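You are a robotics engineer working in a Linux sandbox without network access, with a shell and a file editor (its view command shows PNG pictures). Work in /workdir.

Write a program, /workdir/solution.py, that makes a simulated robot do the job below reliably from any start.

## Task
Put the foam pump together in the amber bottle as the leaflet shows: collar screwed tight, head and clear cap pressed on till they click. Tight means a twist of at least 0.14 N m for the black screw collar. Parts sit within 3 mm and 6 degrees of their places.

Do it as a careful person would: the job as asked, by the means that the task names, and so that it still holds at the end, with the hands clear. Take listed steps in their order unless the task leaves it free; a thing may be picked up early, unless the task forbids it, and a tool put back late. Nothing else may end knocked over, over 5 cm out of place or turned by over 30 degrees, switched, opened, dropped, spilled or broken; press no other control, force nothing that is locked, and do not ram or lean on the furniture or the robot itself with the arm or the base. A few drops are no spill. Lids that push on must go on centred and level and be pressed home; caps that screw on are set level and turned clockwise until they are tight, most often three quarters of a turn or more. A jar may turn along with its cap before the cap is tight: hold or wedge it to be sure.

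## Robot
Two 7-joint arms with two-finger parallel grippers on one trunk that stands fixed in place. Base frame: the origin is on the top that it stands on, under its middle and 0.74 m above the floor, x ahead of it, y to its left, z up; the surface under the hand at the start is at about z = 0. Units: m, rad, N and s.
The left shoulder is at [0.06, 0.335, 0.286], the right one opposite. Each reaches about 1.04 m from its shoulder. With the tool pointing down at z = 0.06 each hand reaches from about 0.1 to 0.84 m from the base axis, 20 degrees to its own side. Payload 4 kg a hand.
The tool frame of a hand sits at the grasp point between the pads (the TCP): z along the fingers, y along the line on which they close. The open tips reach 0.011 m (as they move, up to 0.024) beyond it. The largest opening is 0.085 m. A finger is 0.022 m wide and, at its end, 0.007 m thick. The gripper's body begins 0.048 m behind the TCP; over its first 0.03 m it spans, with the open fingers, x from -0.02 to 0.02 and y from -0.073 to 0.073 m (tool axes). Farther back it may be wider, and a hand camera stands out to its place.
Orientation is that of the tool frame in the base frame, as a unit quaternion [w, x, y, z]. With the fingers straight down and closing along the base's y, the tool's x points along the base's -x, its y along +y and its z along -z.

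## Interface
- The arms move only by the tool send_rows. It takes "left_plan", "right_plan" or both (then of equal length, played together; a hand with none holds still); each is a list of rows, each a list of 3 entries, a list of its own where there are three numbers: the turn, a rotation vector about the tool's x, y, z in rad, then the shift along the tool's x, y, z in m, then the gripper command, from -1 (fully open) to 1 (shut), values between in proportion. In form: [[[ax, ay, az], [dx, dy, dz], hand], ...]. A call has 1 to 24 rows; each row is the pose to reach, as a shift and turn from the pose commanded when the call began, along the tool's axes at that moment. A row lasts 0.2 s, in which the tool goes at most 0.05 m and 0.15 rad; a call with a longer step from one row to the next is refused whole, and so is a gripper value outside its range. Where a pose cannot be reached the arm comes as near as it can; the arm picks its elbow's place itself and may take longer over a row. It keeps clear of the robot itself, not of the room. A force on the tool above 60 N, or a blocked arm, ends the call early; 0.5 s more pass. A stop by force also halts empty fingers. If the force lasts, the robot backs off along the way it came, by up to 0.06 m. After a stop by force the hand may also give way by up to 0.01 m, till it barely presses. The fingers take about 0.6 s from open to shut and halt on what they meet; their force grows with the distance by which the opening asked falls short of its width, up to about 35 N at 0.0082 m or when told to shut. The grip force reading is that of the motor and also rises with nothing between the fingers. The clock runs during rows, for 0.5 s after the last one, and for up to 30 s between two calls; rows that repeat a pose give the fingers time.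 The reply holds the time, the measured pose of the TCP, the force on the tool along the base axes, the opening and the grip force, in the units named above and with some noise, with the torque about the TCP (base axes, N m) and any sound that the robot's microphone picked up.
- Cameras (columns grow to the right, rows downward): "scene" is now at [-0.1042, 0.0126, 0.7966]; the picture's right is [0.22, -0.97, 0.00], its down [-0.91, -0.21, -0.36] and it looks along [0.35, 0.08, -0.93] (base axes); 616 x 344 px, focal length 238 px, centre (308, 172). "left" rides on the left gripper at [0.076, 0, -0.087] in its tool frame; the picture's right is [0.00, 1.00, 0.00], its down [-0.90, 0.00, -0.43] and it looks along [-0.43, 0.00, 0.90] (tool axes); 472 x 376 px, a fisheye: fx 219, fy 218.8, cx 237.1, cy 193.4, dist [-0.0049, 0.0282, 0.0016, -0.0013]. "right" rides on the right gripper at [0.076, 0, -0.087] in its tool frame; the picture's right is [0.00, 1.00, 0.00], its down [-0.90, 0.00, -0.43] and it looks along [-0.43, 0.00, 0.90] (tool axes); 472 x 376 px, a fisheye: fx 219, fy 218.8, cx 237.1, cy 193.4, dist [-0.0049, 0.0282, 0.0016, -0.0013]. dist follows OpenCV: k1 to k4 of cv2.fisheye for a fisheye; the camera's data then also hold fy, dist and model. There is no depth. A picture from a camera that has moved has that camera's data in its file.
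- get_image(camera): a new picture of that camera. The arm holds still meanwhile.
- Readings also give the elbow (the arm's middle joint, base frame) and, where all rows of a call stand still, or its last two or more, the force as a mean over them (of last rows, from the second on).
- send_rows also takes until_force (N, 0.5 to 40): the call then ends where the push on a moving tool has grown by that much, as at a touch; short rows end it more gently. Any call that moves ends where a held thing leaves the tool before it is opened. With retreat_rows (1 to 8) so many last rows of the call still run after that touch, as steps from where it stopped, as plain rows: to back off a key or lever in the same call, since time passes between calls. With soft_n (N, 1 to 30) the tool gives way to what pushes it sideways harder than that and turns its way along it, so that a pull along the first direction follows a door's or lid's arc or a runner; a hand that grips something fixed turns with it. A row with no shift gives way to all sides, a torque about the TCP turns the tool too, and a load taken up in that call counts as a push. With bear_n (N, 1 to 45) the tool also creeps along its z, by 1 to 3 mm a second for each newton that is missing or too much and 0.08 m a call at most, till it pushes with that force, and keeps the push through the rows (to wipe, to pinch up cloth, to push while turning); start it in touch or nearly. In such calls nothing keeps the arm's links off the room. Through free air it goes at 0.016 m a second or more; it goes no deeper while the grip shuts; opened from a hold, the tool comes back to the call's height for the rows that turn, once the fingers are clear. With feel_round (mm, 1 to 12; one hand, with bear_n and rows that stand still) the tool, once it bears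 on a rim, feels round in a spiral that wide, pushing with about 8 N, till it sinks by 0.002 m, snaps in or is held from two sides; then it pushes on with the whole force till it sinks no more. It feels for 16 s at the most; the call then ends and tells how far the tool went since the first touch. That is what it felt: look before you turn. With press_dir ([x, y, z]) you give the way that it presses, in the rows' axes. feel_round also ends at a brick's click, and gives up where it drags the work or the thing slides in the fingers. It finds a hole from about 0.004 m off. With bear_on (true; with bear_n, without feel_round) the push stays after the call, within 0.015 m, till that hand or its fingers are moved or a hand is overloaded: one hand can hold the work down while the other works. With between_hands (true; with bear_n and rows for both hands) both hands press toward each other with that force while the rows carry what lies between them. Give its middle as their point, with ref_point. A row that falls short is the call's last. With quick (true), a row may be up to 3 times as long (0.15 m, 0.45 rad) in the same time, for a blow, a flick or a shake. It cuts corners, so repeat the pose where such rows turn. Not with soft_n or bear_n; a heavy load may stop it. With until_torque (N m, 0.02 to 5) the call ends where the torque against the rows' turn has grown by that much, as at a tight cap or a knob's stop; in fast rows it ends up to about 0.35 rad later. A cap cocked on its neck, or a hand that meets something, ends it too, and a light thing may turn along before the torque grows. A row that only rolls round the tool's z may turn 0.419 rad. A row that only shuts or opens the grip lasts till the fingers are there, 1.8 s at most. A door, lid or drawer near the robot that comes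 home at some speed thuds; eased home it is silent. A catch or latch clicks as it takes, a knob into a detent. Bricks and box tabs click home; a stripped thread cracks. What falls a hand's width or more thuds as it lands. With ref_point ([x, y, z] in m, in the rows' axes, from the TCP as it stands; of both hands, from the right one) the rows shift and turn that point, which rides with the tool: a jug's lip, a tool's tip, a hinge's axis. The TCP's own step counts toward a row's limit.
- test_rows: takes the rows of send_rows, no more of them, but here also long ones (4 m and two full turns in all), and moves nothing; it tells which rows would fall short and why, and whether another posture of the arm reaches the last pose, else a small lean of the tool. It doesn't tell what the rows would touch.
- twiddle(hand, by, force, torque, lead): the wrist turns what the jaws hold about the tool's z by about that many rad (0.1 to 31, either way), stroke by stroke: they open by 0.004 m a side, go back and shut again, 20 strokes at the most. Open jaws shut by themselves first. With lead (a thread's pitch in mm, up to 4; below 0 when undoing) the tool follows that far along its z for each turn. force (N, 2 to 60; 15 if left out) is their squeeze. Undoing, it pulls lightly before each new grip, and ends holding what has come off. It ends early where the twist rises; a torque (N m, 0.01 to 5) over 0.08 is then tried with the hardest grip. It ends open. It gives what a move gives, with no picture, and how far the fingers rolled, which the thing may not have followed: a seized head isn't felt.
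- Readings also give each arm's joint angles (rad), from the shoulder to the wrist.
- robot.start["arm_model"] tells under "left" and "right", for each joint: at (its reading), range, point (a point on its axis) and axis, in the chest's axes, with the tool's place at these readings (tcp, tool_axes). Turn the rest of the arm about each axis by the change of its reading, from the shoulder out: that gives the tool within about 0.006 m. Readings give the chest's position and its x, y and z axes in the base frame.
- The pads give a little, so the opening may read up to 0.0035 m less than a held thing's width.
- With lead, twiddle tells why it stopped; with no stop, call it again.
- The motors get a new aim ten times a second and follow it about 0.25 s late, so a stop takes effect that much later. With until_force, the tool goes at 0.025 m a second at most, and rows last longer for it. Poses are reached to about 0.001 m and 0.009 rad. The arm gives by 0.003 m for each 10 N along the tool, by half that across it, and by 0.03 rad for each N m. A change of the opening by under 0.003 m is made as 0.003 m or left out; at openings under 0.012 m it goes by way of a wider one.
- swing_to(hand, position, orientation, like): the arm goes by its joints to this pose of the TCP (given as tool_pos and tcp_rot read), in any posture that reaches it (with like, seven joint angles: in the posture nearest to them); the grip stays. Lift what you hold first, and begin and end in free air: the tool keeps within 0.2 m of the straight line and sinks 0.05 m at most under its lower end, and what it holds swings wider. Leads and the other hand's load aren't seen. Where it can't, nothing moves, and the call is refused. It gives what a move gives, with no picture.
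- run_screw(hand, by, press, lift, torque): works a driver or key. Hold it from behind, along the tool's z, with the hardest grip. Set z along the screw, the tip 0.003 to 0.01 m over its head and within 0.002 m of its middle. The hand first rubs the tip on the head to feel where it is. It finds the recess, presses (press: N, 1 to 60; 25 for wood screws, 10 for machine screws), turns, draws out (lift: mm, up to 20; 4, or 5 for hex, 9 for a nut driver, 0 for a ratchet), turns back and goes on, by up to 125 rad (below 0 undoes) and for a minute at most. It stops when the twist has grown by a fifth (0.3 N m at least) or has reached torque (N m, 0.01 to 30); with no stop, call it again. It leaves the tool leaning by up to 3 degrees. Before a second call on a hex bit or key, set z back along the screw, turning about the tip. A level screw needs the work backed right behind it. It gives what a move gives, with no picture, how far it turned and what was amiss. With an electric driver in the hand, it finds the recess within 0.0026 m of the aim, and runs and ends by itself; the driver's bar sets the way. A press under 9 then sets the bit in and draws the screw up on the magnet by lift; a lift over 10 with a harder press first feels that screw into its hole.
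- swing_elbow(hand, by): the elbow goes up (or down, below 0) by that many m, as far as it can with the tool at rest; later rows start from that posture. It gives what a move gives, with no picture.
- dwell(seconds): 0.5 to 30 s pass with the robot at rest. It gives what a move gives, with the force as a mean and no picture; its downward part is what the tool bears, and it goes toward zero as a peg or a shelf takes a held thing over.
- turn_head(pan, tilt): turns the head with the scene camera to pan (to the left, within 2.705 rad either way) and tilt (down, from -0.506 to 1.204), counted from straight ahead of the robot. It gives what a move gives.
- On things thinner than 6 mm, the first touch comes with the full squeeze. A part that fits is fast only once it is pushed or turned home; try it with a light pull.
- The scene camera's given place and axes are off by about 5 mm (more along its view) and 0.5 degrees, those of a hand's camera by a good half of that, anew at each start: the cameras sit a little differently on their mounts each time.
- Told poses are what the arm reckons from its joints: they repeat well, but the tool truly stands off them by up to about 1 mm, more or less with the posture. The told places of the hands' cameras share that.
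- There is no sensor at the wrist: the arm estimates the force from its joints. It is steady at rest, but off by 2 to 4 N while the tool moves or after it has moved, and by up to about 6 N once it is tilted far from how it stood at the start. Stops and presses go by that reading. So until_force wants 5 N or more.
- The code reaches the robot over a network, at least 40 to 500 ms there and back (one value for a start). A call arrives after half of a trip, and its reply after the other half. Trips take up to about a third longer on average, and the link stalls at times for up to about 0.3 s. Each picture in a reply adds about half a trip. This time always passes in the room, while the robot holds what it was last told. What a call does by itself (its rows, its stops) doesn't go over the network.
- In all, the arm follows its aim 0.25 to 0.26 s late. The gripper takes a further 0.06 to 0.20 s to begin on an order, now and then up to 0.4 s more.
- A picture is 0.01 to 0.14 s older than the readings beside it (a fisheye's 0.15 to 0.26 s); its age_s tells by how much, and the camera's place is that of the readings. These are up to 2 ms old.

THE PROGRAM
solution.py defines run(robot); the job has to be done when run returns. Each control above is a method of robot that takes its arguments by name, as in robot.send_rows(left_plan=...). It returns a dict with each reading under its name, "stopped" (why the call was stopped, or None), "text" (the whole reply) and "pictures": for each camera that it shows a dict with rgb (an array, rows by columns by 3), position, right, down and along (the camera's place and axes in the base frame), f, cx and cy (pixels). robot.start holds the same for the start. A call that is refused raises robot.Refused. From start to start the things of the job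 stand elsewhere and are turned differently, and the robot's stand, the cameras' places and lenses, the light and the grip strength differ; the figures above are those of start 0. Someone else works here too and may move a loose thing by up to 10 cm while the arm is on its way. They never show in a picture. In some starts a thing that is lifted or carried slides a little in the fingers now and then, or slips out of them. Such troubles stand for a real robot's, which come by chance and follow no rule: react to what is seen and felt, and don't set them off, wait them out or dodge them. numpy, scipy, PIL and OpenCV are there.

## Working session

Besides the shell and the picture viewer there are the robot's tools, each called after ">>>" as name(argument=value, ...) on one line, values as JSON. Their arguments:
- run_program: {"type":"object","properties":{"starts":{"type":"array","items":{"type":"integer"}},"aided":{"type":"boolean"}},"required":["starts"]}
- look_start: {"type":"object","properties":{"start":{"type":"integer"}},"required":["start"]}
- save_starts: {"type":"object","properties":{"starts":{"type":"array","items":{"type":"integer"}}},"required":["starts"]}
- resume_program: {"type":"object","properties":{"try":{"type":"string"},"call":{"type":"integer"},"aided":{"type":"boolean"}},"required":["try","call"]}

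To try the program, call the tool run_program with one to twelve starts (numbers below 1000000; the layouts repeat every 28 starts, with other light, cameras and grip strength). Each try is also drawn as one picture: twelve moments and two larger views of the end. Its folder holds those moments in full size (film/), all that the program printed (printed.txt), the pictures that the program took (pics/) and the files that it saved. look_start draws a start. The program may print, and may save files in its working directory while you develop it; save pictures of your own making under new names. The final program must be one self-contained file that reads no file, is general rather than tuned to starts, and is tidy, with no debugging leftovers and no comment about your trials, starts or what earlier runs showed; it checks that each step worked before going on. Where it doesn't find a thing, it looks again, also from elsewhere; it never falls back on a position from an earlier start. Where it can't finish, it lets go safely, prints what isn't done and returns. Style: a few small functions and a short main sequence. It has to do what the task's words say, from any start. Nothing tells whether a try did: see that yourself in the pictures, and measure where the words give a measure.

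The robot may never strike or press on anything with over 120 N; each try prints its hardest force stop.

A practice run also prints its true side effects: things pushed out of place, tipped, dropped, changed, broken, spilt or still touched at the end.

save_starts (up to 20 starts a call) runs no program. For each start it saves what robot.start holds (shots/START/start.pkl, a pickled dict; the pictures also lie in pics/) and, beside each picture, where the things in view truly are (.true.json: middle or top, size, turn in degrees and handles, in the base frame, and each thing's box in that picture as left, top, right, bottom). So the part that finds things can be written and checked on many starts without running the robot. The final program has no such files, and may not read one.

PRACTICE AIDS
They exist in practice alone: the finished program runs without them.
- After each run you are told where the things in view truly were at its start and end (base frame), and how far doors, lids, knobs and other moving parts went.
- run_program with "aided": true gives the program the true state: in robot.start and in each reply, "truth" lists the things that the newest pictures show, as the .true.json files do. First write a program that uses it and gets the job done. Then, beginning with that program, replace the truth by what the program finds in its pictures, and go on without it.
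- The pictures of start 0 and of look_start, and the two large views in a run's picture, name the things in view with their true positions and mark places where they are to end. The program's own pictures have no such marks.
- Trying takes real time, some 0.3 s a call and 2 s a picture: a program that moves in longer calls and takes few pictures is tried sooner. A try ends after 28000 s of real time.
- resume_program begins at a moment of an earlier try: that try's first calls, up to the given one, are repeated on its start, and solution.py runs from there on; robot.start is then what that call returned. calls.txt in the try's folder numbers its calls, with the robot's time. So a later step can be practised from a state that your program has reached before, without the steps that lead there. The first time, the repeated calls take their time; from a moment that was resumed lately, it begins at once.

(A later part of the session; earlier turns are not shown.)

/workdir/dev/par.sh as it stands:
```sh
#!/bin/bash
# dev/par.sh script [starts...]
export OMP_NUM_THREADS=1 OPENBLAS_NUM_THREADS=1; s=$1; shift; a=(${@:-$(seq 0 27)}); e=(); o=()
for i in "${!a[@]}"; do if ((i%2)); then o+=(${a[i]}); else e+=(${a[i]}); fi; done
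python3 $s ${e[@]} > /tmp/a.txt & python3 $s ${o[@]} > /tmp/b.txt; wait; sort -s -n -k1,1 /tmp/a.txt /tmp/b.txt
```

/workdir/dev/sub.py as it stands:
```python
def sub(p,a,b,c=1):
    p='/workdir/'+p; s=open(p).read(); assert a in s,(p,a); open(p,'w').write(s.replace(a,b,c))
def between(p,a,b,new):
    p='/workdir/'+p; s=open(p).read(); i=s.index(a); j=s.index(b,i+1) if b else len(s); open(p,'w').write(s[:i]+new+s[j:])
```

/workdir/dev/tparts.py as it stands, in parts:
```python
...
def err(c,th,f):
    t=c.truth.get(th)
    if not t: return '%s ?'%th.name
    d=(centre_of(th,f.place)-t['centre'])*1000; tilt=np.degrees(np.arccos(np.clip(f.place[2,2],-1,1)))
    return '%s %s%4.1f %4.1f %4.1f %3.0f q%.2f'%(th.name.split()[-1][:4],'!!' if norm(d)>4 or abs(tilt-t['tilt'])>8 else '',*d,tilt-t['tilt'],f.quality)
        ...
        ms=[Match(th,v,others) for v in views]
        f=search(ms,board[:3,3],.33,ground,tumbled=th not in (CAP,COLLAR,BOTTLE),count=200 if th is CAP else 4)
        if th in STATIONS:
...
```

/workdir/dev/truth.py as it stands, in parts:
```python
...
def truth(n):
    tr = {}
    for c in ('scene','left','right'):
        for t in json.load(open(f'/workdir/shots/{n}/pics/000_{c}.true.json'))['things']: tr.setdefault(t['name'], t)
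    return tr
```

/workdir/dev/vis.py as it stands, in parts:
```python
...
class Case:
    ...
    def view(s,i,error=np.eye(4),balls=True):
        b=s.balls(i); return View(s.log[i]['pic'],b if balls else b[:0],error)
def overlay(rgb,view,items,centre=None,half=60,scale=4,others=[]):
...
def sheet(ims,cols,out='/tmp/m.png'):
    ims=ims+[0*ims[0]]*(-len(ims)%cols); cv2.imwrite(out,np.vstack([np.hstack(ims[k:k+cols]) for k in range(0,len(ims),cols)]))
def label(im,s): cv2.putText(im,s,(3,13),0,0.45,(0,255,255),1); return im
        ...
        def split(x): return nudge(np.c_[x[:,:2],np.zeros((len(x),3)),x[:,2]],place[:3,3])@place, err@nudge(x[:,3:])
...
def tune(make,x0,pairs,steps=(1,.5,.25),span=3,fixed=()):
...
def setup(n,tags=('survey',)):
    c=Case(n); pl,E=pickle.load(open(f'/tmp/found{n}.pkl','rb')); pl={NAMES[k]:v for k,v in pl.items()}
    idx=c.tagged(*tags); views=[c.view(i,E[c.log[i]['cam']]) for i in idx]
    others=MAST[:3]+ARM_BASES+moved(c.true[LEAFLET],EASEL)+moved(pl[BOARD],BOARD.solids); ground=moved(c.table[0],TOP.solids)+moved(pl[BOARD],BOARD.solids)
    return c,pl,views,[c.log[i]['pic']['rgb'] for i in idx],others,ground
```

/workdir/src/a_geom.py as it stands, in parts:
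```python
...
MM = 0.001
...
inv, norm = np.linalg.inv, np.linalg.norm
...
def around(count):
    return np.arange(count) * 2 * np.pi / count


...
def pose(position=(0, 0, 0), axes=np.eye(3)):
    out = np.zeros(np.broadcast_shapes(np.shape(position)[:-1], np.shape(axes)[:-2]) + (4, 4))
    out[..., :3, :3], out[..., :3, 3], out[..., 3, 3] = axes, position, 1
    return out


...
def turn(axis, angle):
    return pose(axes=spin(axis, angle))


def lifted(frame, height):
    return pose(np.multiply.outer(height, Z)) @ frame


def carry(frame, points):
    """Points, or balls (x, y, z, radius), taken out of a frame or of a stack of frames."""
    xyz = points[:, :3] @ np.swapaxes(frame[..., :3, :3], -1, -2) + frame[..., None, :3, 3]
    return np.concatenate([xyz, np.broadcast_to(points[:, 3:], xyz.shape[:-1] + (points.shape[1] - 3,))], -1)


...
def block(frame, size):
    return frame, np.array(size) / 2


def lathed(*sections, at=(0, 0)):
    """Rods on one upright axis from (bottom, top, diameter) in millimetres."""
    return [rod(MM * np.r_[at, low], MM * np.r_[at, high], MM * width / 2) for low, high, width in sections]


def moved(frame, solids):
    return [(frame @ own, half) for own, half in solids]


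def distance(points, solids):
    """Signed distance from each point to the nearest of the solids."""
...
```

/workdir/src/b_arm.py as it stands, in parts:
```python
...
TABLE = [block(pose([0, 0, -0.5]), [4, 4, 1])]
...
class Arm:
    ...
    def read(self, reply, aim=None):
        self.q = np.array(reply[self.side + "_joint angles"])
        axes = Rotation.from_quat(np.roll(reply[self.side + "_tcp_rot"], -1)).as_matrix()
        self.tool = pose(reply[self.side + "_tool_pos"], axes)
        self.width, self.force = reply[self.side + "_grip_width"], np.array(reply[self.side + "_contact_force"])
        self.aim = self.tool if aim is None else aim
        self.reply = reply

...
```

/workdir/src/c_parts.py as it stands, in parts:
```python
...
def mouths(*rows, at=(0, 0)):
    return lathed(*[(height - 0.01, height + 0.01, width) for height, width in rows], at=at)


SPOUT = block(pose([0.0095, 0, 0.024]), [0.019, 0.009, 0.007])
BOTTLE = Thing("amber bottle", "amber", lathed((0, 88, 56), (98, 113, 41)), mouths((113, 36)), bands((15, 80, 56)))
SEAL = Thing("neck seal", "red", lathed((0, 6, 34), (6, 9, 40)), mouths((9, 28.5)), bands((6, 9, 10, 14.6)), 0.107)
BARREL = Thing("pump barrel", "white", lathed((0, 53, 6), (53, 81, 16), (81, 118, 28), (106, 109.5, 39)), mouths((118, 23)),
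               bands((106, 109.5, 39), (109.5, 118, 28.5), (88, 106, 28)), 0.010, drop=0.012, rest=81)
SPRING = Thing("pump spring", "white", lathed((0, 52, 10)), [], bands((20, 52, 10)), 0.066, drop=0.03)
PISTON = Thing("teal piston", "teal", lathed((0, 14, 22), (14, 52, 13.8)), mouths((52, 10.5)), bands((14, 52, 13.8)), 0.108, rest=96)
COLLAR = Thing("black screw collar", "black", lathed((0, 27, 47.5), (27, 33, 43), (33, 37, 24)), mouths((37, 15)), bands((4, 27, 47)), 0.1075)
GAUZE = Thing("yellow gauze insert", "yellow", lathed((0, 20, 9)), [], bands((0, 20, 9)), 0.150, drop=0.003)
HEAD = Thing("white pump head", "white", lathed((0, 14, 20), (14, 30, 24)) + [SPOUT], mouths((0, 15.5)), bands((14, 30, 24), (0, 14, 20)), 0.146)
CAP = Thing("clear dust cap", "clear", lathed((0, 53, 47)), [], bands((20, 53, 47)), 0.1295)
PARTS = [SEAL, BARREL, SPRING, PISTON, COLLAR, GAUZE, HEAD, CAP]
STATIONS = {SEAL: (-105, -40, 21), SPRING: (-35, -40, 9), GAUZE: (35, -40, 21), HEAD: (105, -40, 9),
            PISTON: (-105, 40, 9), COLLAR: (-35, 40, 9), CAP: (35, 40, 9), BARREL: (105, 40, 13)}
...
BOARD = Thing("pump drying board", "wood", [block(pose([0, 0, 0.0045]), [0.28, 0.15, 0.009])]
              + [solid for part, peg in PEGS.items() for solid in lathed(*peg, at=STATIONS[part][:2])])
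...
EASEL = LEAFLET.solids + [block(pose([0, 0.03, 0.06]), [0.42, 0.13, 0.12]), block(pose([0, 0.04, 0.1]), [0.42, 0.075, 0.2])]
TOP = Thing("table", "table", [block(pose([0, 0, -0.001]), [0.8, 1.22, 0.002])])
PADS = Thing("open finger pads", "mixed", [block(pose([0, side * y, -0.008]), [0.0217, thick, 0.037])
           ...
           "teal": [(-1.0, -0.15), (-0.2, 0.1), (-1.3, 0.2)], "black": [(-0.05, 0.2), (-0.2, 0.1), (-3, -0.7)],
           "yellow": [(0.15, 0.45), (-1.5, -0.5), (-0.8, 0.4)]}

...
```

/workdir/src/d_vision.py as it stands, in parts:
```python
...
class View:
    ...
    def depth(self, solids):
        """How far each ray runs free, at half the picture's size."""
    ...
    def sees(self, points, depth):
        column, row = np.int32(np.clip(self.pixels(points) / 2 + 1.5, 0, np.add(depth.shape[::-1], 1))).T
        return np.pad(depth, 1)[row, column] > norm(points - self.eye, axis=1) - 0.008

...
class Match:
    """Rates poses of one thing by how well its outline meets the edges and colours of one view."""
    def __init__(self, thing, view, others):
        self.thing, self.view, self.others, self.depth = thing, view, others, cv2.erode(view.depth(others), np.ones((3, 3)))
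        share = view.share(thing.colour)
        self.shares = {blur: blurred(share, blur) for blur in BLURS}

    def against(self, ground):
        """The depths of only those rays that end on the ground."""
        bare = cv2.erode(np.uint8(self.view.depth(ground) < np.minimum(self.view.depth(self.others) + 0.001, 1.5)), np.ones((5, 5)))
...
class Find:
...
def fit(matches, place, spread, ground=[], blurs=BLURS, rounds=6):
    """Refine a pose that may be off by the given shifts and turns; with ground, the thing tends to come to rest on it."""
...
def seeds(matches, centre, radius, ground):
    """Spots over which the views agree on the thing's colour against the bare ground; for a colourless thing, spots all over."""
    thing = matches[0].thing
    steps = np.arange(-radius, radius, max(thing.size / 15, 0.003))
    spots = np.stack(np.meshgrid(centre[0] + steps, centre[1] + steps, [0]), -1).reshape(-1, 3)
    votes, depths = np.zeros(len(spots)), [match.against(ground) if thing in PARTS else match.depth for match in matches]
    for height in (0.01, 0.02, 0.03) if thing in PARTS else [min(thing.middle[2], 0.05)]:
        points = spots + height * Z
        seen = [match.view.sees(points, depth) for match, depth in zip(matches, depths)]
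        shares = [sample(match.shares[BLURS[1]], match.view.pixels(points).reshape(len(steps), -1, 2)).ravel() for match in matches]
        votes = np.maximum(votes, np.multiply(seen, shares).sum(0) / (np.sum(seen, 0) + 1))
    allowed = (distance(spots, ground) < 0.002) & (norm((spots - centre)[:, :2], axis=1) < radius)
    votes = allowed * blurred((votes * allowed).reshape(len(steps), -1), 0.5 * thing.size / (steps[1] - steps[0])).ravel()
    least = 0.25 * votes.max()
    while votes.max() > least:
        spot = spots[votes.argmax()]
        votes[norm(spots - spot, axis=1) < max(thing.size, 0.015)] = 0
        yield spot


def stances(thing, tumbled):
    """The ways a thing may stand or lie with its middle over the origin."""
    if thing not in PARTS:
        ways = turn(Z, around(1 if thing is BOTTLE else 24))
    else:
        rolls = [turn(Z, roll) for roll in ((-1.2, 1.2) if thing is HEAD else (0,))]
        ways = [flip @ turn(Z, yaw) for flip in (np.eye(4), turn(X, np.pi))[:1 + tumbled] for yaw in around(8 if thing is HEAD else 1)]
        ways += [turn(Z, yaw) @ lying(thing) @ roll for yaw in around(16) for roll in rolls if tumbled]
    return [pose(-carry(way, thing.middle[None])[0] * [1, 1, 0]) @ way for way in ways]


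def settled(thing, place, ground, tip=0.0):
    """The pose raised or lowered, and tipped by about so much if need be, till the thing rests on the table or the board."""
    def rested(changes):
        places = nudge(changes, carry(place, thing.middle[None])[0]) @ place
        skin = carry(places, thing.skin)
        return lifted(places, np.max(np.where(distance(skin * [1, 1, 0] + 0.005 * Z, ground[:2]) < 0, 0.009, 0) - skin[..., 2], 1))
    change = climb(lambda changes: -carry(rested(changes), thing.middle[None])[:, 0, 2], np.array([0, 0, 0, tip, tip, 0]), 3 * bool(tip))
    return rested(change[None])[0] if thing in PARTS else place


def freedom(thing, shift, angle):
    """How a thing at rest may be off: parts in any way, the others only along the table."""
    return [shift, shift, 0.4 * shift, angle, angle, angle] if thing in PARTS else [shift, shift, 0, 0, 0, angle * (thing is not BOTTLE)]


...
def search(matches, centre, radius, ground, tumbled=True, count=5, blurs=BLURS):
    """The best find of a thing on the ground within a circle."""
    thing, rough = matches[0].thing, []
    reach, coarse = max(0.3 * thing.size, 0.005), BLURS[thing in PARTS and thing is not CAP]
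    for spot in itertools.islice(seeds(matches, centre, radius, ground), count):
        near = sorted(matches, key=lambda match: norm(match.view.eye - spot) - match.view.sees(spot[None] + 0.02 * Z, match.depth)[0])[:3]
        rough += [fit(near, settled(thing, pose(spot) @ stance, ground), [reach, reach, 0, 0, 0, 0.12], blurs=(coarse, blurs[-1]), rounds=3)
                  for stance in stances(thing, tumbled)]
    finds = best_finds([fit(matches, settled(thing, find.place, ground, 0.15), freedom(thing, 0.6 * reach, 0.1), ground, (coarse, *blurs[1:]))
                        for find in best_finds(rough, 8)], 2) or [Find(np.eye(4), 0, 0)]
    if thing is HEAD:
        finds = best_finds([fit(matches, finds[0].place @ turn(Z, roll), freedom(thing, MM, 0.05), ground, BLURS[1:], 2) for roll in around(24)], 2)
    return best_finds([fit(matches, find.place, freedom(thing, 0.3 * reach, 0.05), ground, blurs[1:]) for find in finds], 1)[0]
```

View /tmp/m.png

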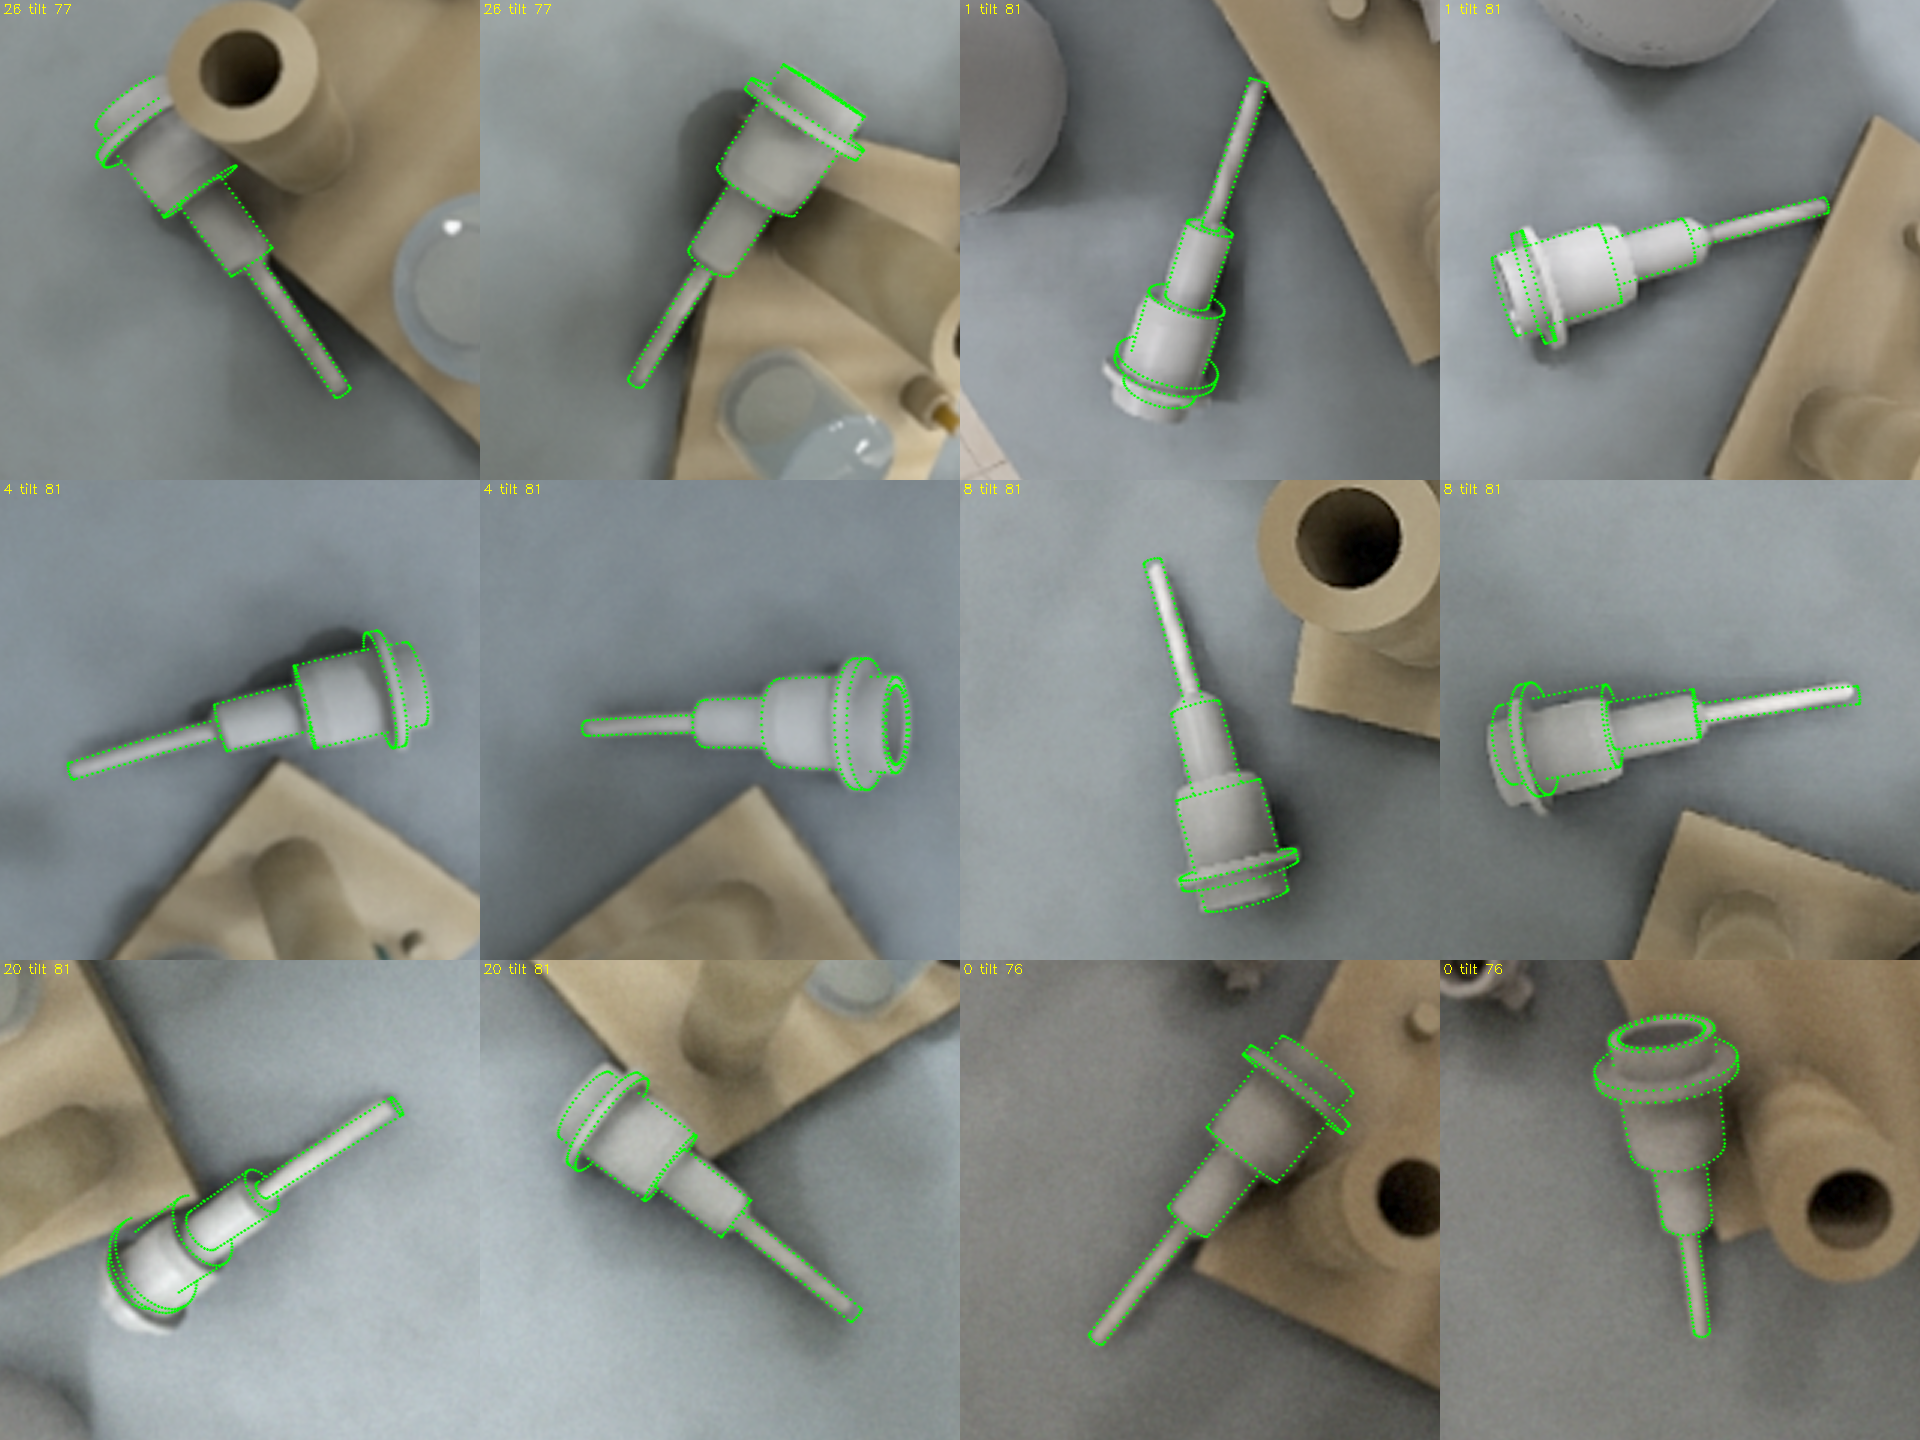

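```bash
cd /workdir; cat > dev/t2.py <<'E'
import sys; sys.path.insert(0,'dev')
from sub import *
sub('src/c_parts.py','[block(pose([0, 0, -0.001]), [0.8, 1.22, 0.002])]','[block(pose([0, 0, -0.02]), [0.8, 1.22, 0.04])]')
sub('src/d_vision.py','else [min(thing.middle[2], 0.05)]','else [np.clip(thing.middle[2], 0, 0.05)]')
E
python3 dev/t2.py; time dev/par.sh dev/tparts.py  | cut -d'|' -f1,3- | sed 's/board [0-9/]* //'
```

```text
 0 | coll  0.4 -0.6 -0.5   3 q0.22 | pist  0.5 -1.1  0.0   0 q0.24 | barr  0.0 -0.1  0.8   0 q0.19 | head  0.9  0.3  0.7  -3 q0.09 | cap  0.4 -0.7 -0.5   1 q0.19 27
 1 | coll  0.0  0.3 -0.5   0 q0.24 | pist -0.2  0.5  0.0   0 q0.29 | barr  0.9 -0.6 -0.1   0 q0.27 | head  0.3  2.2 -2.5  -0 q0.24 | cap -0.0  0.4 -0.5   1 q0.28 27
 2 | coll  0.4  0.5 -0.4  -2 q0.21 | pist -0.1  0.2  0.0   0 q0.28 | barr  0.4  0.5 -0.1  -0 q0.25 | head -0.7  0.1 -1.2  -1 q0.22 | cap !! 5.7  0.6 -5.5 -16 q0.06 26
 3 | coll  0.5 -0.9 -0.5   0 q0.23 | pist  0.0 -0.7  0.0   0 q0.32 | barr  0.1 -0.2  0.2   1 q0.26 | head  0.0 -0.5  0.1  -0 q0.14 | cap -0.2 -0.9 -0.5   1 q0.24 28
 4 | coll  0.4  0.2 -0.5   2 q0.30 | pist  1.1  0.8  0.0   0 q0.33 | barr  0.3  0.9 -0.1   0 q0.36 | head  0.7 -0.9  0.1  -0 q0.10 | cap -0.3 -0.0 -0.5   1 q0.27 24
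 5 | coll -0.7  1.4 -0.6  -4 q0.22 | pist -0.5  0.5  0.8  -1 q0.30 | barr -0.6 -1.0  0.0   2 q0.25 | head -0.7  0.1 -1.2  -0 q0.15 | cap -0.7  2.4 -0.5   4 q0.24 24
 6 | coll  0.5 -0.6 -0.5   1 q0.21 | pist  0.4 -0.9  0.0   0 q0.29 | barr  1.2  0.0  0.7  -0 q0.25 | head  0.8 -0.7 -1.1  -1 q0.13 | cap  0.9 -0.1 -0.5   0 q0.23 25
 7 | coll  0.4 -0.6 -0.5   1 q0.23 | pist  0.2 -0.7  0.0   0 q0.35 | barr  0.2 -0.7 -0.1   0 q0.21 | head  0.4 -0.7 -0.5  -0 q0.13 | cap !! 6.1 -0.9 -5.5 -17 q0.15 24
 8 | coll  0.6  0.1 -0.4   0 q0.23 | pist  0.1 -0.3  0.5  -0 q0.35 | barr -0.0 -0.5 -0.1   0 q0.29 | head -0.0  0.4 -1.0  -3 q0.22 | cap -0.4  0.1 -0.5   1 q0.24 22
 9 | coll -0.3  0.3 -0.5   5 q0.23 | pist  0.5  0.4  0.1   0 q0.28 | barr  0.6 -0.2  0.2   0 q0.35 | head -0.0 -0.4 -0.1  -0 q0.17 | cap -0.2  1.9 -0.5   4 q0.28 23
10 | coll  0.6  1.0 -0.5   3 q0.26 | pist  0.8 -0.1  0.0   0 q0.32 | barr  2.9 -0.3  0.0   2 q0.24 | head !! 2.8 -5.7  0.1  -0 q0.08 | cap  2.0  0.4 -0.5   4 q0.19 18
11 | coll  0.2 -0.3 -0.5   1 q0.22 | pist -0.4 -0.8  0.0   0 q0.16 | barr -0.3  1.2  0.2   1 q0.26 | head  0.1  0.3 -1.3  -0 q0.11 | cap -1.5 -0.1 -0.5   3 q0.17 24
12 | coll  0.6  0.9 -0.5   1 q0.20 | pist -0.6  1.1  0.0   0 q0.29 | barr -0.5  0.7  0.0   1 q0.35 | head  0.0  0.1 -1.1  -7 q0.20 | cap  0.8  1.6 -0.5   1 q0.23 22
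13 | coll  0.2  1.4 -0.5   0 q0.24 | pist  0.2  1.5  0.0   0 q0.37 | barr -0.4  1.1  0.7   1 q0.26 | head  0.1  1.3  0.6   1 q0.16 | cap  0.1  1.3 -0.5   0 q0.24 24
14 | coll  0.7 -0.4 -0.4   0 q0.24 | pist  0.4 -0.5  0.1   0 q0.30 | barr  0.6  0.0  0.0   0 q0.18 | head  0.3 -1.0 -0.5  -0 q0.16 | cap  0.8  0.1 -0.5   1 q0.23 22
15 | coll -0.2 -1.1 -0.5   1 q0.24 | pist  0.3 -0.2  0.0   0 q0.33 | barr -1.2 -1.2  1.3   2 q0.29 | head  0.1 -0.4 -0.4  -1 q0.11 | cap -0.7  0.1 -0.5   0 q0.22 24
16 | coll  0.6 -0.3 -0.4   0 q0.20 | pist -0.3 -0.2  0.0   0 q0.28 | barr -0.2  0.9  0.2   1 q0.20 | head -0.1  0.3  1.0  -0 q0.17 | cap !!-208.6 151.3 -4.7 -13 q0.13 24
17 | coll !! 2.2  0.1 -4.5 -13 q0.12 | pist -0.6  0.2  0.6  -0 q0.36 | barr  1.2 -0.0  1.9   1 q0.21 | head  0.8  0.3 -0.1   2 q0.13 | cap -0.0  0.6 -0.5   1 q0.29 26
18 | coll -1.1 -0.7 -0.4   0 q0.23 | pist -1.5 -1.6 -0.3  -0 q0.35 | barr -1.7 -1.3  0.3   1 q0.29 | head -0.7 -0.8 -1.1  -0 q0.21 | cap -0.5 -2.2 -0.5   4 q0.26 25
19 | coll  1.4 -0.0 -0.5   0 q0.28 | pist  1.7 -0.7  0.6  -1 q0.37 | barr  1.0 -1.5  0.0   1 q0.28 | head  1.3 -0.6 -0.9   0 q0.17 | cap  1.3 -0.1 -0.5   0 q0.26 25
20 | coll  0.2 -0.5 -0.5   2 q0.24 | pist -0.1 -1.1  0.0   0 q0.28 | barr  0.7 -0.8 -0.1   0 q0.25 | head -0.4 -0.5 -0.0  -0 q0.15 | cap -0.3 -0.6 -0.5   1 q0.27 26
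21 | coll  0.1  0.2 -0.4   0 q0.24 | pist  0.0  0.2  0.9  -1 q0.34 | barr  1.0  0.6  0.9   1 q0.22 | head  1.7  0.2 -2.6  -0 q0.16 | cap  0.5  0.2 -0.5   0 q0.31 24
22 | coll !! 2.6  0.4 -4.5 -13 q0.15 | pist  0.5 -0.3  0.0   0 q0.37 | barr  0.7 -1.1 -0.1   0 q0.31 | head  0.0 -0.2  0.3  -0 q0.22 | cap !!-6.1 -0.5 -5.5 -16 q0.13 27
23 | coll -1.0  0.8 -0.5   0 q0.20 | pist  0.9  0.6  0.5   0 q0.28 | barr -0.1  1.7  0.0   1 q0.25 | head -0.2  0.4 -1.2  -1 q0.10 | cap  0.7  0.4 -0.5   0 q0.21 24
24 | coll  0.0  0.9 -0.5   2 q0.22 | pist  0.1  0.5  0.1   0 q0.28 | barr -0.6  1.6  0.0   2 q0.30 | head -0.5  0.8 -1.1  -0 q0.13 | cap  0.6  1.2 -0.5   2 q0.28 26
25 | coll  0.1 -0.3 -0.5   1 q0.26 | pist  0.6 -0.4  0.0   0 q0.30 | barr -1.1  0.1  0.4  -0 q0.26 | head  0.9 -0.7 -0.4   2 q0.29 | cap -0.4  0.1 -0.5   2 q0.28 26
26 | coll  1.2 -0.2 -0.4   0 q0.27 | pist  1.1 -0.3  0.1   0 q0.37 | barr  0.8  0.6  1.9   1 q0.33 | head  1.1 -0.9 -0.9   0 q0.19 | cap  0.5 -0.0 -0.5   1 q0.27 26
27 | coll  0.0 -0.7 -0.5   3 q0.20 | pist  0.9 -1.2  0.7  -1 q0.33 | barr -0.2 -0.9  0.0   1 q0.21 | head -0.1 -1.6 -1.2  -1 q0.23 | cap -0.6 -0.3 -0.5   2 q0.20 26
real	5m48.414s
user	11m22.529s
sys	0m0.682s
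```

```bash
cd /workdir; cat > dev/t.py <<'E'
exec(open('/workdir/dev/tparts.py').read().split("if __name__")[0])
ims=[]
for n in map(int,sys.argv[1:]):
    c,pl,views,rgbs,others,ground=setup(n)
    t=c.truth[CAP]
    vs=sorted(zip(views,rgbs),key=lambda a:norm(a[0].eye-t['centre']))[:2]
    for v,rgb in vs:
        h=cv2.GaussianBlur(v.hues,(0,0),1.0)
        im=np.dstack([128+h[...,0]*1500,128+0*h[...,2],128+h[...,1]*1500]).clip(0,255).astype(np.uint8)
        ims+=[label(overlay(rgb,v,[],t['centre'],60,2),str(n)),overlay(im,v,[],t['centre'],60,2)]
sheet(ims,8)
E
python3 dev/t.py 2 7 16 22 0 4 10 11
```

```text
(no output)
```

View /tmp/m.png

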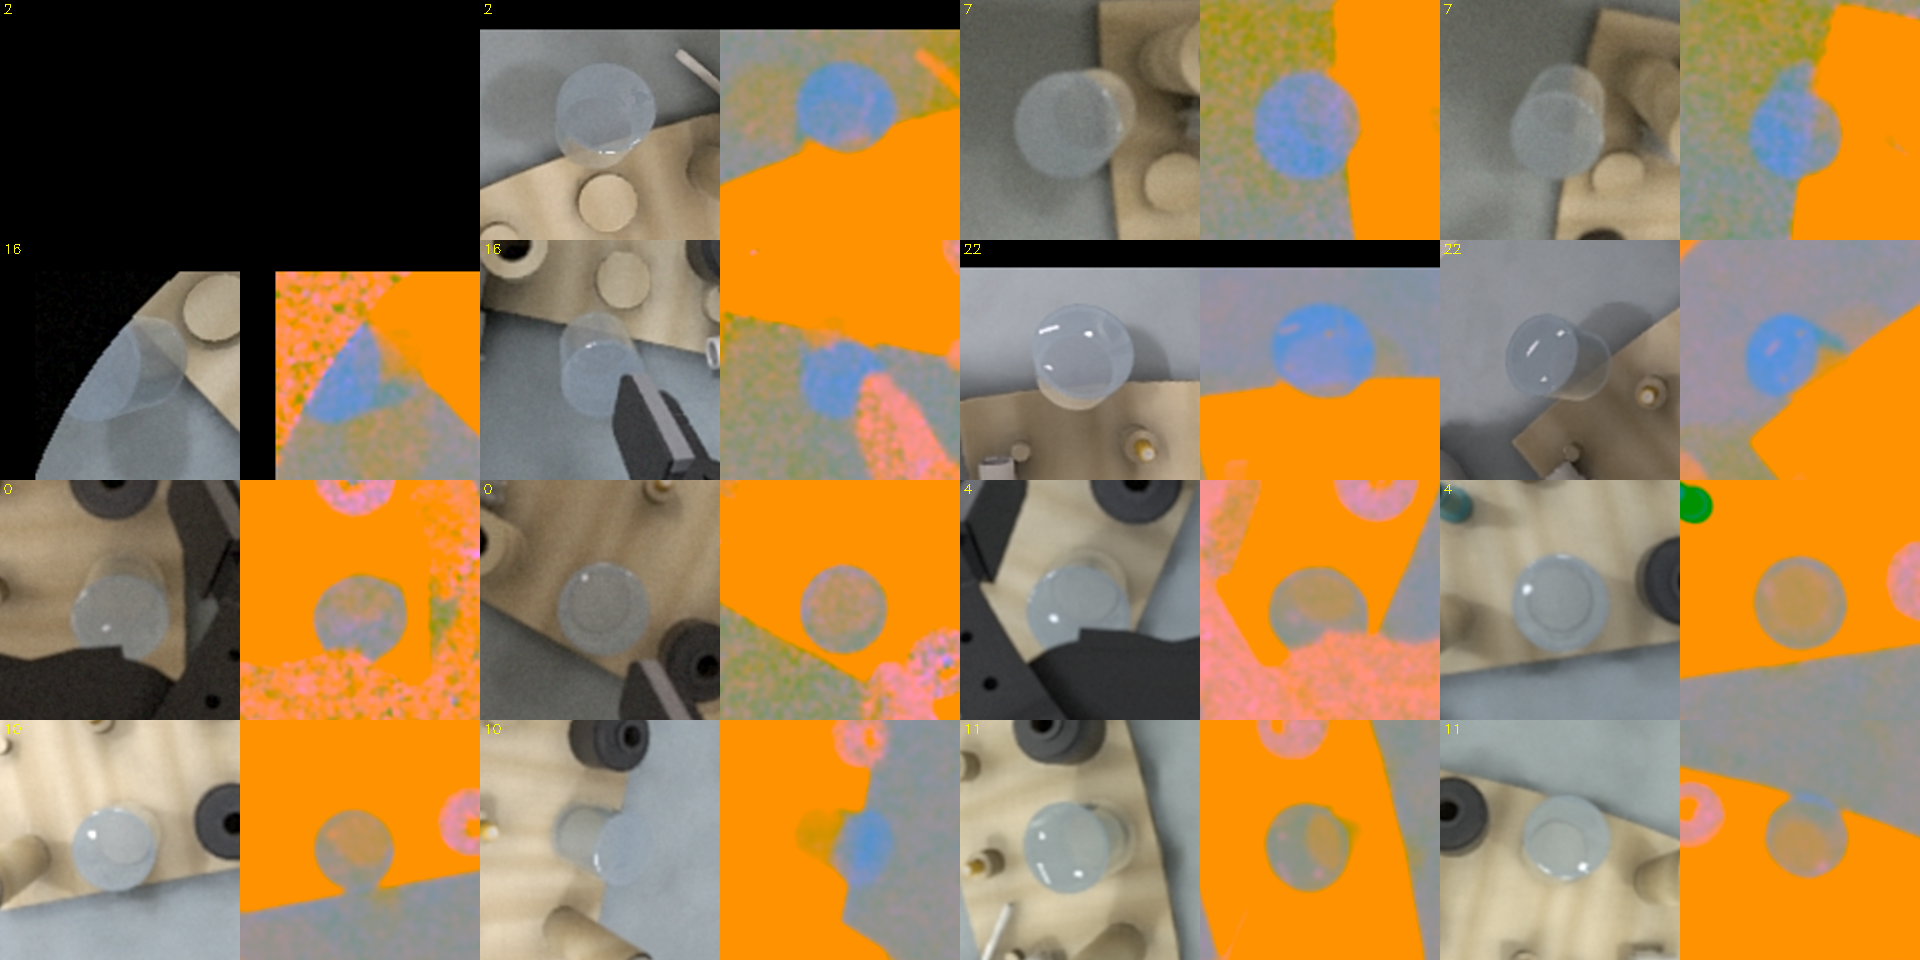

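```bash
cd /workdir; cat > dev/t2.py <<'E'
import sys; sys.path.insert(0,'dev')
from sub import *
between('src/d_vision.py','def settled(','def freedom(','''def settled(thing, place, ground):
    """The pose raised or lowered till the thing touches the table or the board."""
    skin = carry(place, thing.skin)
    floor = np.where(distance(skin * [1, 1, 0] + 0.005 * Z, ground) < 0, 0.009, 0)
    return lifted(place, np.max(floor - skin[:, 2])) if thing in PARTS else place


''')
sub('src/d_vision.py','settled(thing, find.place, ground, 0.15)','settled(thing, find.place, ground)')
sub('src/d_vision.py','''        ways += [turn(Z, yaw) @ lying''','''        ways += [turn(Z, yaw) @ turn(Y, 0.28) for yaw in around(8) if thing in (SEAL, COLLAR, CAP)]
        ways += [turn(Z, yaw) @ lying''')
sub('src/d_vision.py','''        share = view.share(thing.colour)
''','''        share = view.share(thing.colour)
        if thing is CAP:      # it tints the table blue and makes wood look like the table
            covered = cv2.resize(np.float32(view.depth(others) < view.depth(TABLE)), share.shape[::-1])
            share = np.maximum(share, covered * view.share("table"))
''')
sub('src/d_vision.py','for height in (0.01, 0.02, 0.03) if thing in PARTS else','for height in (0.05, 0.06) if thing is CAP else (0.01, 0.02, 0.03) if thing in PARTS else')
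sub('src/d_vision.py','; for a colourless thing, spots all over.','.')
sub('src/d_vision.py','BLURS[thing in PARTS and thing is not CAP]','BLURS[thing in PARTS]')
sub('src/c_parts.py','''"yellow": [(0.15, 0.45), (-1.5, -0.5), (-0.8, 0.4)]}''','''"yellow": [(0.15, 0.45), (-1.5, -0.5), (-0.8, 0.4)], "clear": [(-0.07, -0.025), (0.045, 0.12), (-0.6, 0.5)]}''')
sub('dev/tparts.py','count=200 if th is CAP else 4','count=4')
E
python3 dev/t2.py; cat > dev/t.py <<'E'
exec(open('/workdir/dev/tparts.py').read().split("if __name__")[0])
for n in map(int,sys.argv[1:]):
    c,pl,views,rgbs,others,ground=setup(n)
    for th in (BOTTLE,PISTON,BARREL,HEAD): others=others+moved(pl[th],th.solids)
    s=f'{n:2d}'
    for th in (COLLAR,CAP):
        t=c.truth[th]; t0=time.time()
        ms=[Match(th,v,others) for v in views]
        ds=[round(1000*norm((sp-t['centre'])[:2])) for sp in itertools.islice(seeds(ms,pl[BOARD][:3,3],.33,ground),5)]
        f=search(ms,pl[BOARD][:3,3],.33,ground,False,4); others=others+moved(f.place,th.solids)
        s+=f" | {t['tilt']} {ds} {err(c,th,f)} {time.time()-t0:.1f}"
    print(s)
E
dev/par.sh dev/t.py
```

```text
 0 | 0 [1, 23, 25, 24, 23] coll  0.5 -0.8 -0.4   0 q0.22 4.6 | 0 [2, 29, 26, 25, 27] cap  0.3 -0.5 -0.5   0 q0.21 2.6
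 1 | 0 [5, 20, 26, 21, 29] coll -0.0  0.3 -0.5   0 q0.24 4.6 | 0 [3, 30, 24, 29, 25] cap -0.0  0.3 -0.5   0 q0.30 2.5
 2 | 16 [4, 20, 27, 23, 28] coll  0.3  0.4 -0.3  -2 q0.22 4.7 | 16 [6, 22, 30, 21, 33] cap  0.1  0.7 -0.6  -1 q0.18 2.4
 3 | 0 [4, 20, 28, 23, 24] coll  0.5 -0.8 -0.4   0 q0.23 4.6 | 0 [3, 25, 29, 25, 29] cap -0.0 -0.9 -0.5   0 q0.26 2.4
 4 | 0 [4, 20, 28, 23, 28] coll  0.4  0.2 -0.4   0 q0.29 4.8 | 0 [2, 28, 27, 28, 26] cap -0.0  0.1 -0.5   0 q0.30 2.4
 5 | 20 [3, 22, 21, 25, 27] coll -0.7  1.4 -0.5  -4 q0.22 4.5 | 0 [1, 26, 28, 26, 26] cap -0.5  0.7 -0.6   0 q0.23 2.4
 6 | 0 [3, 25, 23, 23, 27] coll  0.4 -0.6 -0.5   0 q0.21 4.6 | 0 [3, 26, 29, 24, 29] cap  0.9 -0.0 -0.5   0 q0.26 2.6
 7 | 0 [2, 23, 24, 26, 22] coll  0.3 -0.6 -0.5   0 q0.23 4.7 | 17 [10, 35, 25, 18, 34] cap  0.1 -1.2 -0.4  -2 q0.32 2.5
 8 | 0 [2, 26, 26, 24, 22] coll  0.5  0.1 -0.5   0 q0.23 4.2 | 0 [2, 25, 25, 27, 28] cap -0.2  0.0 -1.5   0 q0.30 2.5
 9 | 0 [2, 25, 26, 22, 26] coll -0.2  0.6 -0.4   0 q0.23 4.3 | 0 [4, 27, 27, 30, 24] cap  0.3  0.2 -0.5   0 q0.28 2.3
10 | 0 [8, 16, 20, 30, 23] coll  0.6  0.8 -0.4   0 q0.26 3.8 | 0 [5, 21, 28, 32, 27] cap  0.7  0.5 -0.5   0 q0.17 1.9
11 | 0 [4, 20, 28, 23, 27] coll  0.1 -0.4 -0.5   0 q0.22 4.7 | 0 [4, 27, 23, 27, 31] cap -1.0 -0.7 -0.4   0 q0.17 2.3
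12 | 0 [5, 28, 20, 24, 29] coll  0.4  1.0 -0.5   0 q0.20 4.4 | 0 [2, 29, 27, 28, 25] cap  0.8  1.2 -0.5   0 q0.24 2.3
13 | 0 [5, 27, 19, 22, 22] coll  0.2  1.4 -0.5   0 q0.24 4.3 | 0 [2, 26, 29, 25, 26] cap  0.3  1.3 -1.8   0 q0.33 2.5
14 | 0 [3, 24, 25, 22, 27] coll  0.7 -0.5 -0.4   0 q0.24 4.4 | 0 [3, 27, 25, 24, 31] cap  0.7  0.1 -0.5   0 q0.24 2.3
15 | 0 [3, 25, 21, 22, 28] coll -0.1 -1.1 -0.5   0 q0.24 4.2 | 0 [1, 26, 27, 27, 27] cap -0.6  0.1 -0.5   0 q0.23 2.2
16 | 0 [6, 18, 23, 29, 30] coll  0.5 -0.2 -0.5   0 q0.20 4.3 | 15 [8, 21, 34, 21, 32] cap -0.4  0.7 -0.9  -2 q0.16 2.2
17 | 13 [1, 24, 23, 25, 25] coll  0.1 -0.1  0.0  -1 q0.23 4.3 | 0 [3, 26, 27, 24, 28] cap -0.1  0.5 -0.4   0 q0.31 2.4
18 | 0 [2, 26, 24, 23, 26] coll -1.0 -0.6 -0.5   0 q0.23 4.5 | 0 [2, 28, 25, 26, 29] cap -1.1 -0.6 -0.5   0 q0.26 2.4
19 | 0 [1, 25, 24, 25, 24] coll  1.4  0.0 -0.4   0 q0.27 4.7 | 0 [4, 25, 24, 29, 29] cap  1.3 -0.1 -0.5   0 q0.30 2.5
20 | 0 [2, 23, 257, 24, 26] coll  0.1 -0.5 -0.5   0 q0.24 4.1 | 0 [1, 26, 28, 27, 27] cap -0.3 -0.6 -0.5   0 q0.28 2.3
21 | 0 [5, 22, 25, 229, 20] coll  0.2  0.3 -0.4   0 q0.24 4.7 | 0 [2, 24, 26, 27, 29] cap  0.5  0.2 -0.4   0 q0.35 2.3
22 | 13 [4, 20, 28, 22, 23] coll  0.9 -0.6 -0.0  -1 q0.24 4.6 | 16 [8, 20, 28, 25, 34] cap  0.0 -0.9 -0.5  -1 q0.33 2.3
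23 | 0 [4, 28, 20, 23, 25] coll -1.1  0.8 -0.5   0 q0.20 4.7 | 0 [1, 26, 27, 26, 28] cap  0.6  0.6 -0.5   0 q0.23 2.5
24 | 0 [5, 20, 27, 24, 20] coll -0.1  0.8 -0.4   0 q0.22 4.6 | 0 [1, 26, 27, 26, 29] cap  0.4  0.6 -0.4   0 q0.31 2.4
25 | 0 [2, 281, 290, 282, 261] coll  0.1 -0.3 -0.5   0 q0.25 3.9 | 0 [2, 25, 27, 27, 28] cap  0.1 -0.3 -0.5   0 q0.32 2.6
26 | 0 [4, 21, 24, 28, 232] coll  1.2 -0.3 -0.4   0 q0.28 4.8 | 0 [1, 26, 26, 26, 28] cap  0.8 -0.2 -0.5   0 q0.30 2.5
27 | 0 [2, 280, 22, 261, 288] coll -0.0 -0.8 -0.4   0 q0.19 4.4 | 0 [2, 25, 27, 29, 27] cap  0.4 -0.3 -0.5   0 q0.22 2.6
```

```bash
cd /workdir; cat > dev/t2.py <<'E'
import sys; sys.path.insert(0,'dev')
from sub import *
sub('src/d_vision.py','< max(thing.size, 0.015)] = 0','< (max(1.7 * thing.size, 0.02) if thing in PARTS else thing.size)] = 0')
E
python3 dev/t2.py; cat > dev/tdims.py <<'E'
exec(open('/workdir/dev/tparts.py').read().split("if __name__")[0])
import dataclasses
def remake(th,solids,holes): return dataclasses.replace(th,solids=solids,holes=holes)
M={
 'bottle':(BOTTLE,lambda x:(lathed((0,x[0],x[1]),(x[2],x[3],x[4])),mouths((x[3],x[5]))),[88,56,98,113,41,36]),
 'barrel':(BARREL,lambda x:(lathed((0,x[0],x[1]),(x[0],x[2],x[3]),(x[2],x[5],x[4]),(x[5],x[6],x[7]),(x[6],118,x[8])),mouths((118,x[9]))),[53,6,81,16,28,106,109.5,39,28,23]),
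 'piston':(PISTON,lambda x:(lathed((0,x[0],x[1]),(x[0],52,x[2])),mouths((52,x[3]))),[14,22,13.8,10.5]),
 'collar':(COLLAR,lambda x:(lathed((0,x[0],x[1]),(x[0],x[2],x[3]),(x[2],37,x[4])),mouths((37,x[5]))),[27,47.5,33,43,24,15]),
 'head':(HEAD,lambda x:(lathed((0,x[0],x[1]),(x[0],30,x[2]))+[block(pose([x[3]/2000,0,x[4]/1000]),MM*np.array([x[3],x[5],x[6]]))],mouths((0,x[7]))),[14,20,24,19,24,9,7,15.5]),
 'cap':(CAP,lambda x:(lathed((0,x[0],x[1])),[]),[53,47]),
 'seal':(SEAL,lambda x:(lathed((0,x[0],x[1]),(x[0],x[2],x[3])),mouths((x[2],x[4]))),[6,34,9,40,28.5]),
 'spring':(SPRING,lambda x:(lathed((0,x[0],x[1])),[]),[52,10]),
 'gauze':(GAUZE,lambda x:(lathed((0,x[0],x[1])),[]),[20,9]),
}
cases=[setup(n,(BOTTLE.name,BARREL.name,PISTON.name,COLLAR.name,HEAD.name,CAP.name,SPRING.name)) for n in (26,0,4,22,8,11,2,17,25)]
for key in sys.argv[1:]:
    th,mk,x0=M[key]; pairs=[]; qs=[]
    for c,pl,views,rgbs,others,ground in cases:
        P=pl[th] if th in pl else pl[BOARD]@pose(MM*np.array(STATIONS[th])); mid=carry(P,th.middle[None])[0]
        oth=others+[s for k,p in pl.items() if k not in (th,BOARD) for s in moved(p,k.solids)]
        ms=[Match(th,v,oth) for v in sorted(views,key=lambda v:norm(v.eye-mid)+(not v.sees(mid[None],v.free)[0]))[:4]]
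        f=search(ms,mid,.01,ground,True,1) if th in (HEAD,BARREL) else fit(ms,P,freedom(th,.002,.02) if th in pl else [.001,.001,0,0,0,0],ground if th in pl else [],(1.2,0,0))
        pairs+=[(m,f.place) for m in ms]; qs.append(f.quality)
    x,s1,s0=tune(lambda x:remake(th,*mk(x)),x0,pairs,steps=(.7,.3),span=3)
    print(key,x0,'->',np.round(x,1).tolist(),'%.1f -> %.1f'%(s0,s1),np.round(qs,2))
E
dev/par.sh dev/tdims.py bottle barrel piston collar head cap seal spring gauze
```

```text
bottle [88, 56, 98, 113, 41, 36] -> [85.0, 55.3, 96.4, 113.0, 40.0, 39.0] 93.8 -> 142.5 [0.18 0.15 0.2  0.17 0.15 0.21 0.18 0.2  0.19]
piston [14, 22, 13.8, 10.5] -> [13.0, 22.0, 12.4, 11.5] 75.4 -> 83.4 [0.36 0.28 0.34 0.33 0.36 0.28 0.34 0.43 0.3 ]
head [14, 20, 24, 19, 24, 9, 7, 15.5] -> [14.0, 20.7, 23.7, 18.3, 24.3, 10.0, 8.0, 14.8] 49.8 -> 51.5 [0.24 0.18 0.19 0.21 0.25 0.29 0.21 0.29 0.36]
barrel [53, 6, 81, 16, 28, 106, 109.5, 39, 28, 23] -> [53.7, 5.3, 80.3, 15.7, 27.6, 106.0, 109.2, 38.6, 27.7, 22.7] 142.0 -> 148.5 [0.3  0.23 0.42 0.37 0.38 0.38 0.33 0.31 0.33]
collar [27, 47.5, 33, 43, 24, 15] -> [28.6, 47.5, 30.7, 45.7, 21.6, 14.3] 132.8 -> 183.9 [0.26 0.27 0.28 0.14 0.22 0.29 0.21 0.14 0.27]
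cap [53, 47] -> [51.6, 47.0] 73.1 -> 79.0 [0.44 0.22 0.35 0.1  0.3  0.37 0.22 0.25 0.42]
spring [52, 10] -> [51.0, 9.7] 3.6 -> 4.1 [0.07 0.02 0.04 0.1  0.01 0.05 0.04 0.02 0.05]<string>:34: RuntimeWarning: invalid value encountered in divide
<string>:518: RuntimeWarning: invalid value encountered in cast
Traceback (most recent call last):
  File "/workdir/dev/tdims.py", line 24, in <module>
    x,s1,s0=tune(lambda x:remake(th,*mk(x)),x0,pairs,steps=(.7,.3),span=3)
            ~~~~^^^^^^^^^^^^^^^^^^^^^^^^^^^^^^^^^^^^^^^^^^^^^^^^^^^^^^^^^^
  File "<string>", line 76, in tune
  File "<string>", line 71, in score
  File "<string>", line 570, in outline
  File "<string>", line 519, in sees
IndexError: index -2147483648 is out of bounds for axis 0 with size 190
```

```bash
cd /workdir; cat > dev/t2.py <<'E'
import sys; sys.path.insert(0,'dev')
from sub import *
sub('src/c_parts.py','lathed((0, 88, 56), (98, 113, 41)), mouths((113, 36))','lathed((0, 85, 55.5), (96.5, 113, 40)), mouths((113, 35.5))')
sub('src/c_parts.py','lathed((0, 27, 47.5), (27, 33, 43), (33, 37, 24)), mouths((37, 15))','lathed((0, 30, 47.5), (30, 37, 22)), mouths((37, 14.3))')
sub('src/c_parts.py','lathed((0, 14, 22), (14, 52, 13.8)), mouths((52, 10.5))','lathed((0, 13, 22), (13, 52, 12.8)), mouths((52, 10.5))')
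sub('src/c_parts.py','lathed((0, 14, 20), (14, 30, 24)) + [SPOUT], mouths((0, 15.5))','lathed((0, 14, 20.7), (14, 30, 24)) + [SPOUT], mouths((0, 15))')
sub('src/c_parts.py','block(pose([0.0095, 0, 0.024]), [0.019, 0.009, 0.007])','block(pose([0.0095, 0, 0.0243]), [0.018, 0.01, 0.008])')
sub('src/c_parts.py','lathed((0, 53, 6), (53, 81, 16), (81, 118, 28), (106, 109.5, 39))','lathed((0, 54, 5.5), (54, 80.5, 16), (80.5, 118, 28), (106, 109.3, 39))')
E
python3 dev/t2.py; cat > dev/t.py <<'E'
exec(open('/workdir/dev/tparts.py').read().split("if __name__")[0])
ims=[]
for n in map(int,sys.argv[1:]):
  for th in (BOTTLE,COLLAR,PISTON,SPRING):
    c,pl,views,rgbs,others,ground=setup(n,(th.name,))
    P=pl[th] if th in pl else pl[BOARD]@pose(MM*np.array(STATIONS[th]))
    ms=[Match(th,v,others) for v in views]
    f=fit(ms,P,freedom(th,.002,.02),ground,(1.2,0,0),8) if th in pl else Find(P,0,0)
    for v,rgb in zip(views,rgbs):
      h={BOTTLE:60,COLLAR:40,PISTON:40,SPRING:40}[th]
      ims+=[label(overlay(rgb,v,[(th,f.place)],carry(P,np.array([[0,0,th.height*.6]]))[0],h,240/h,others),f"{n}")]
sheet(ims,4)
E
python3 dev/t.py 26 22
```

```text
(no output)
```

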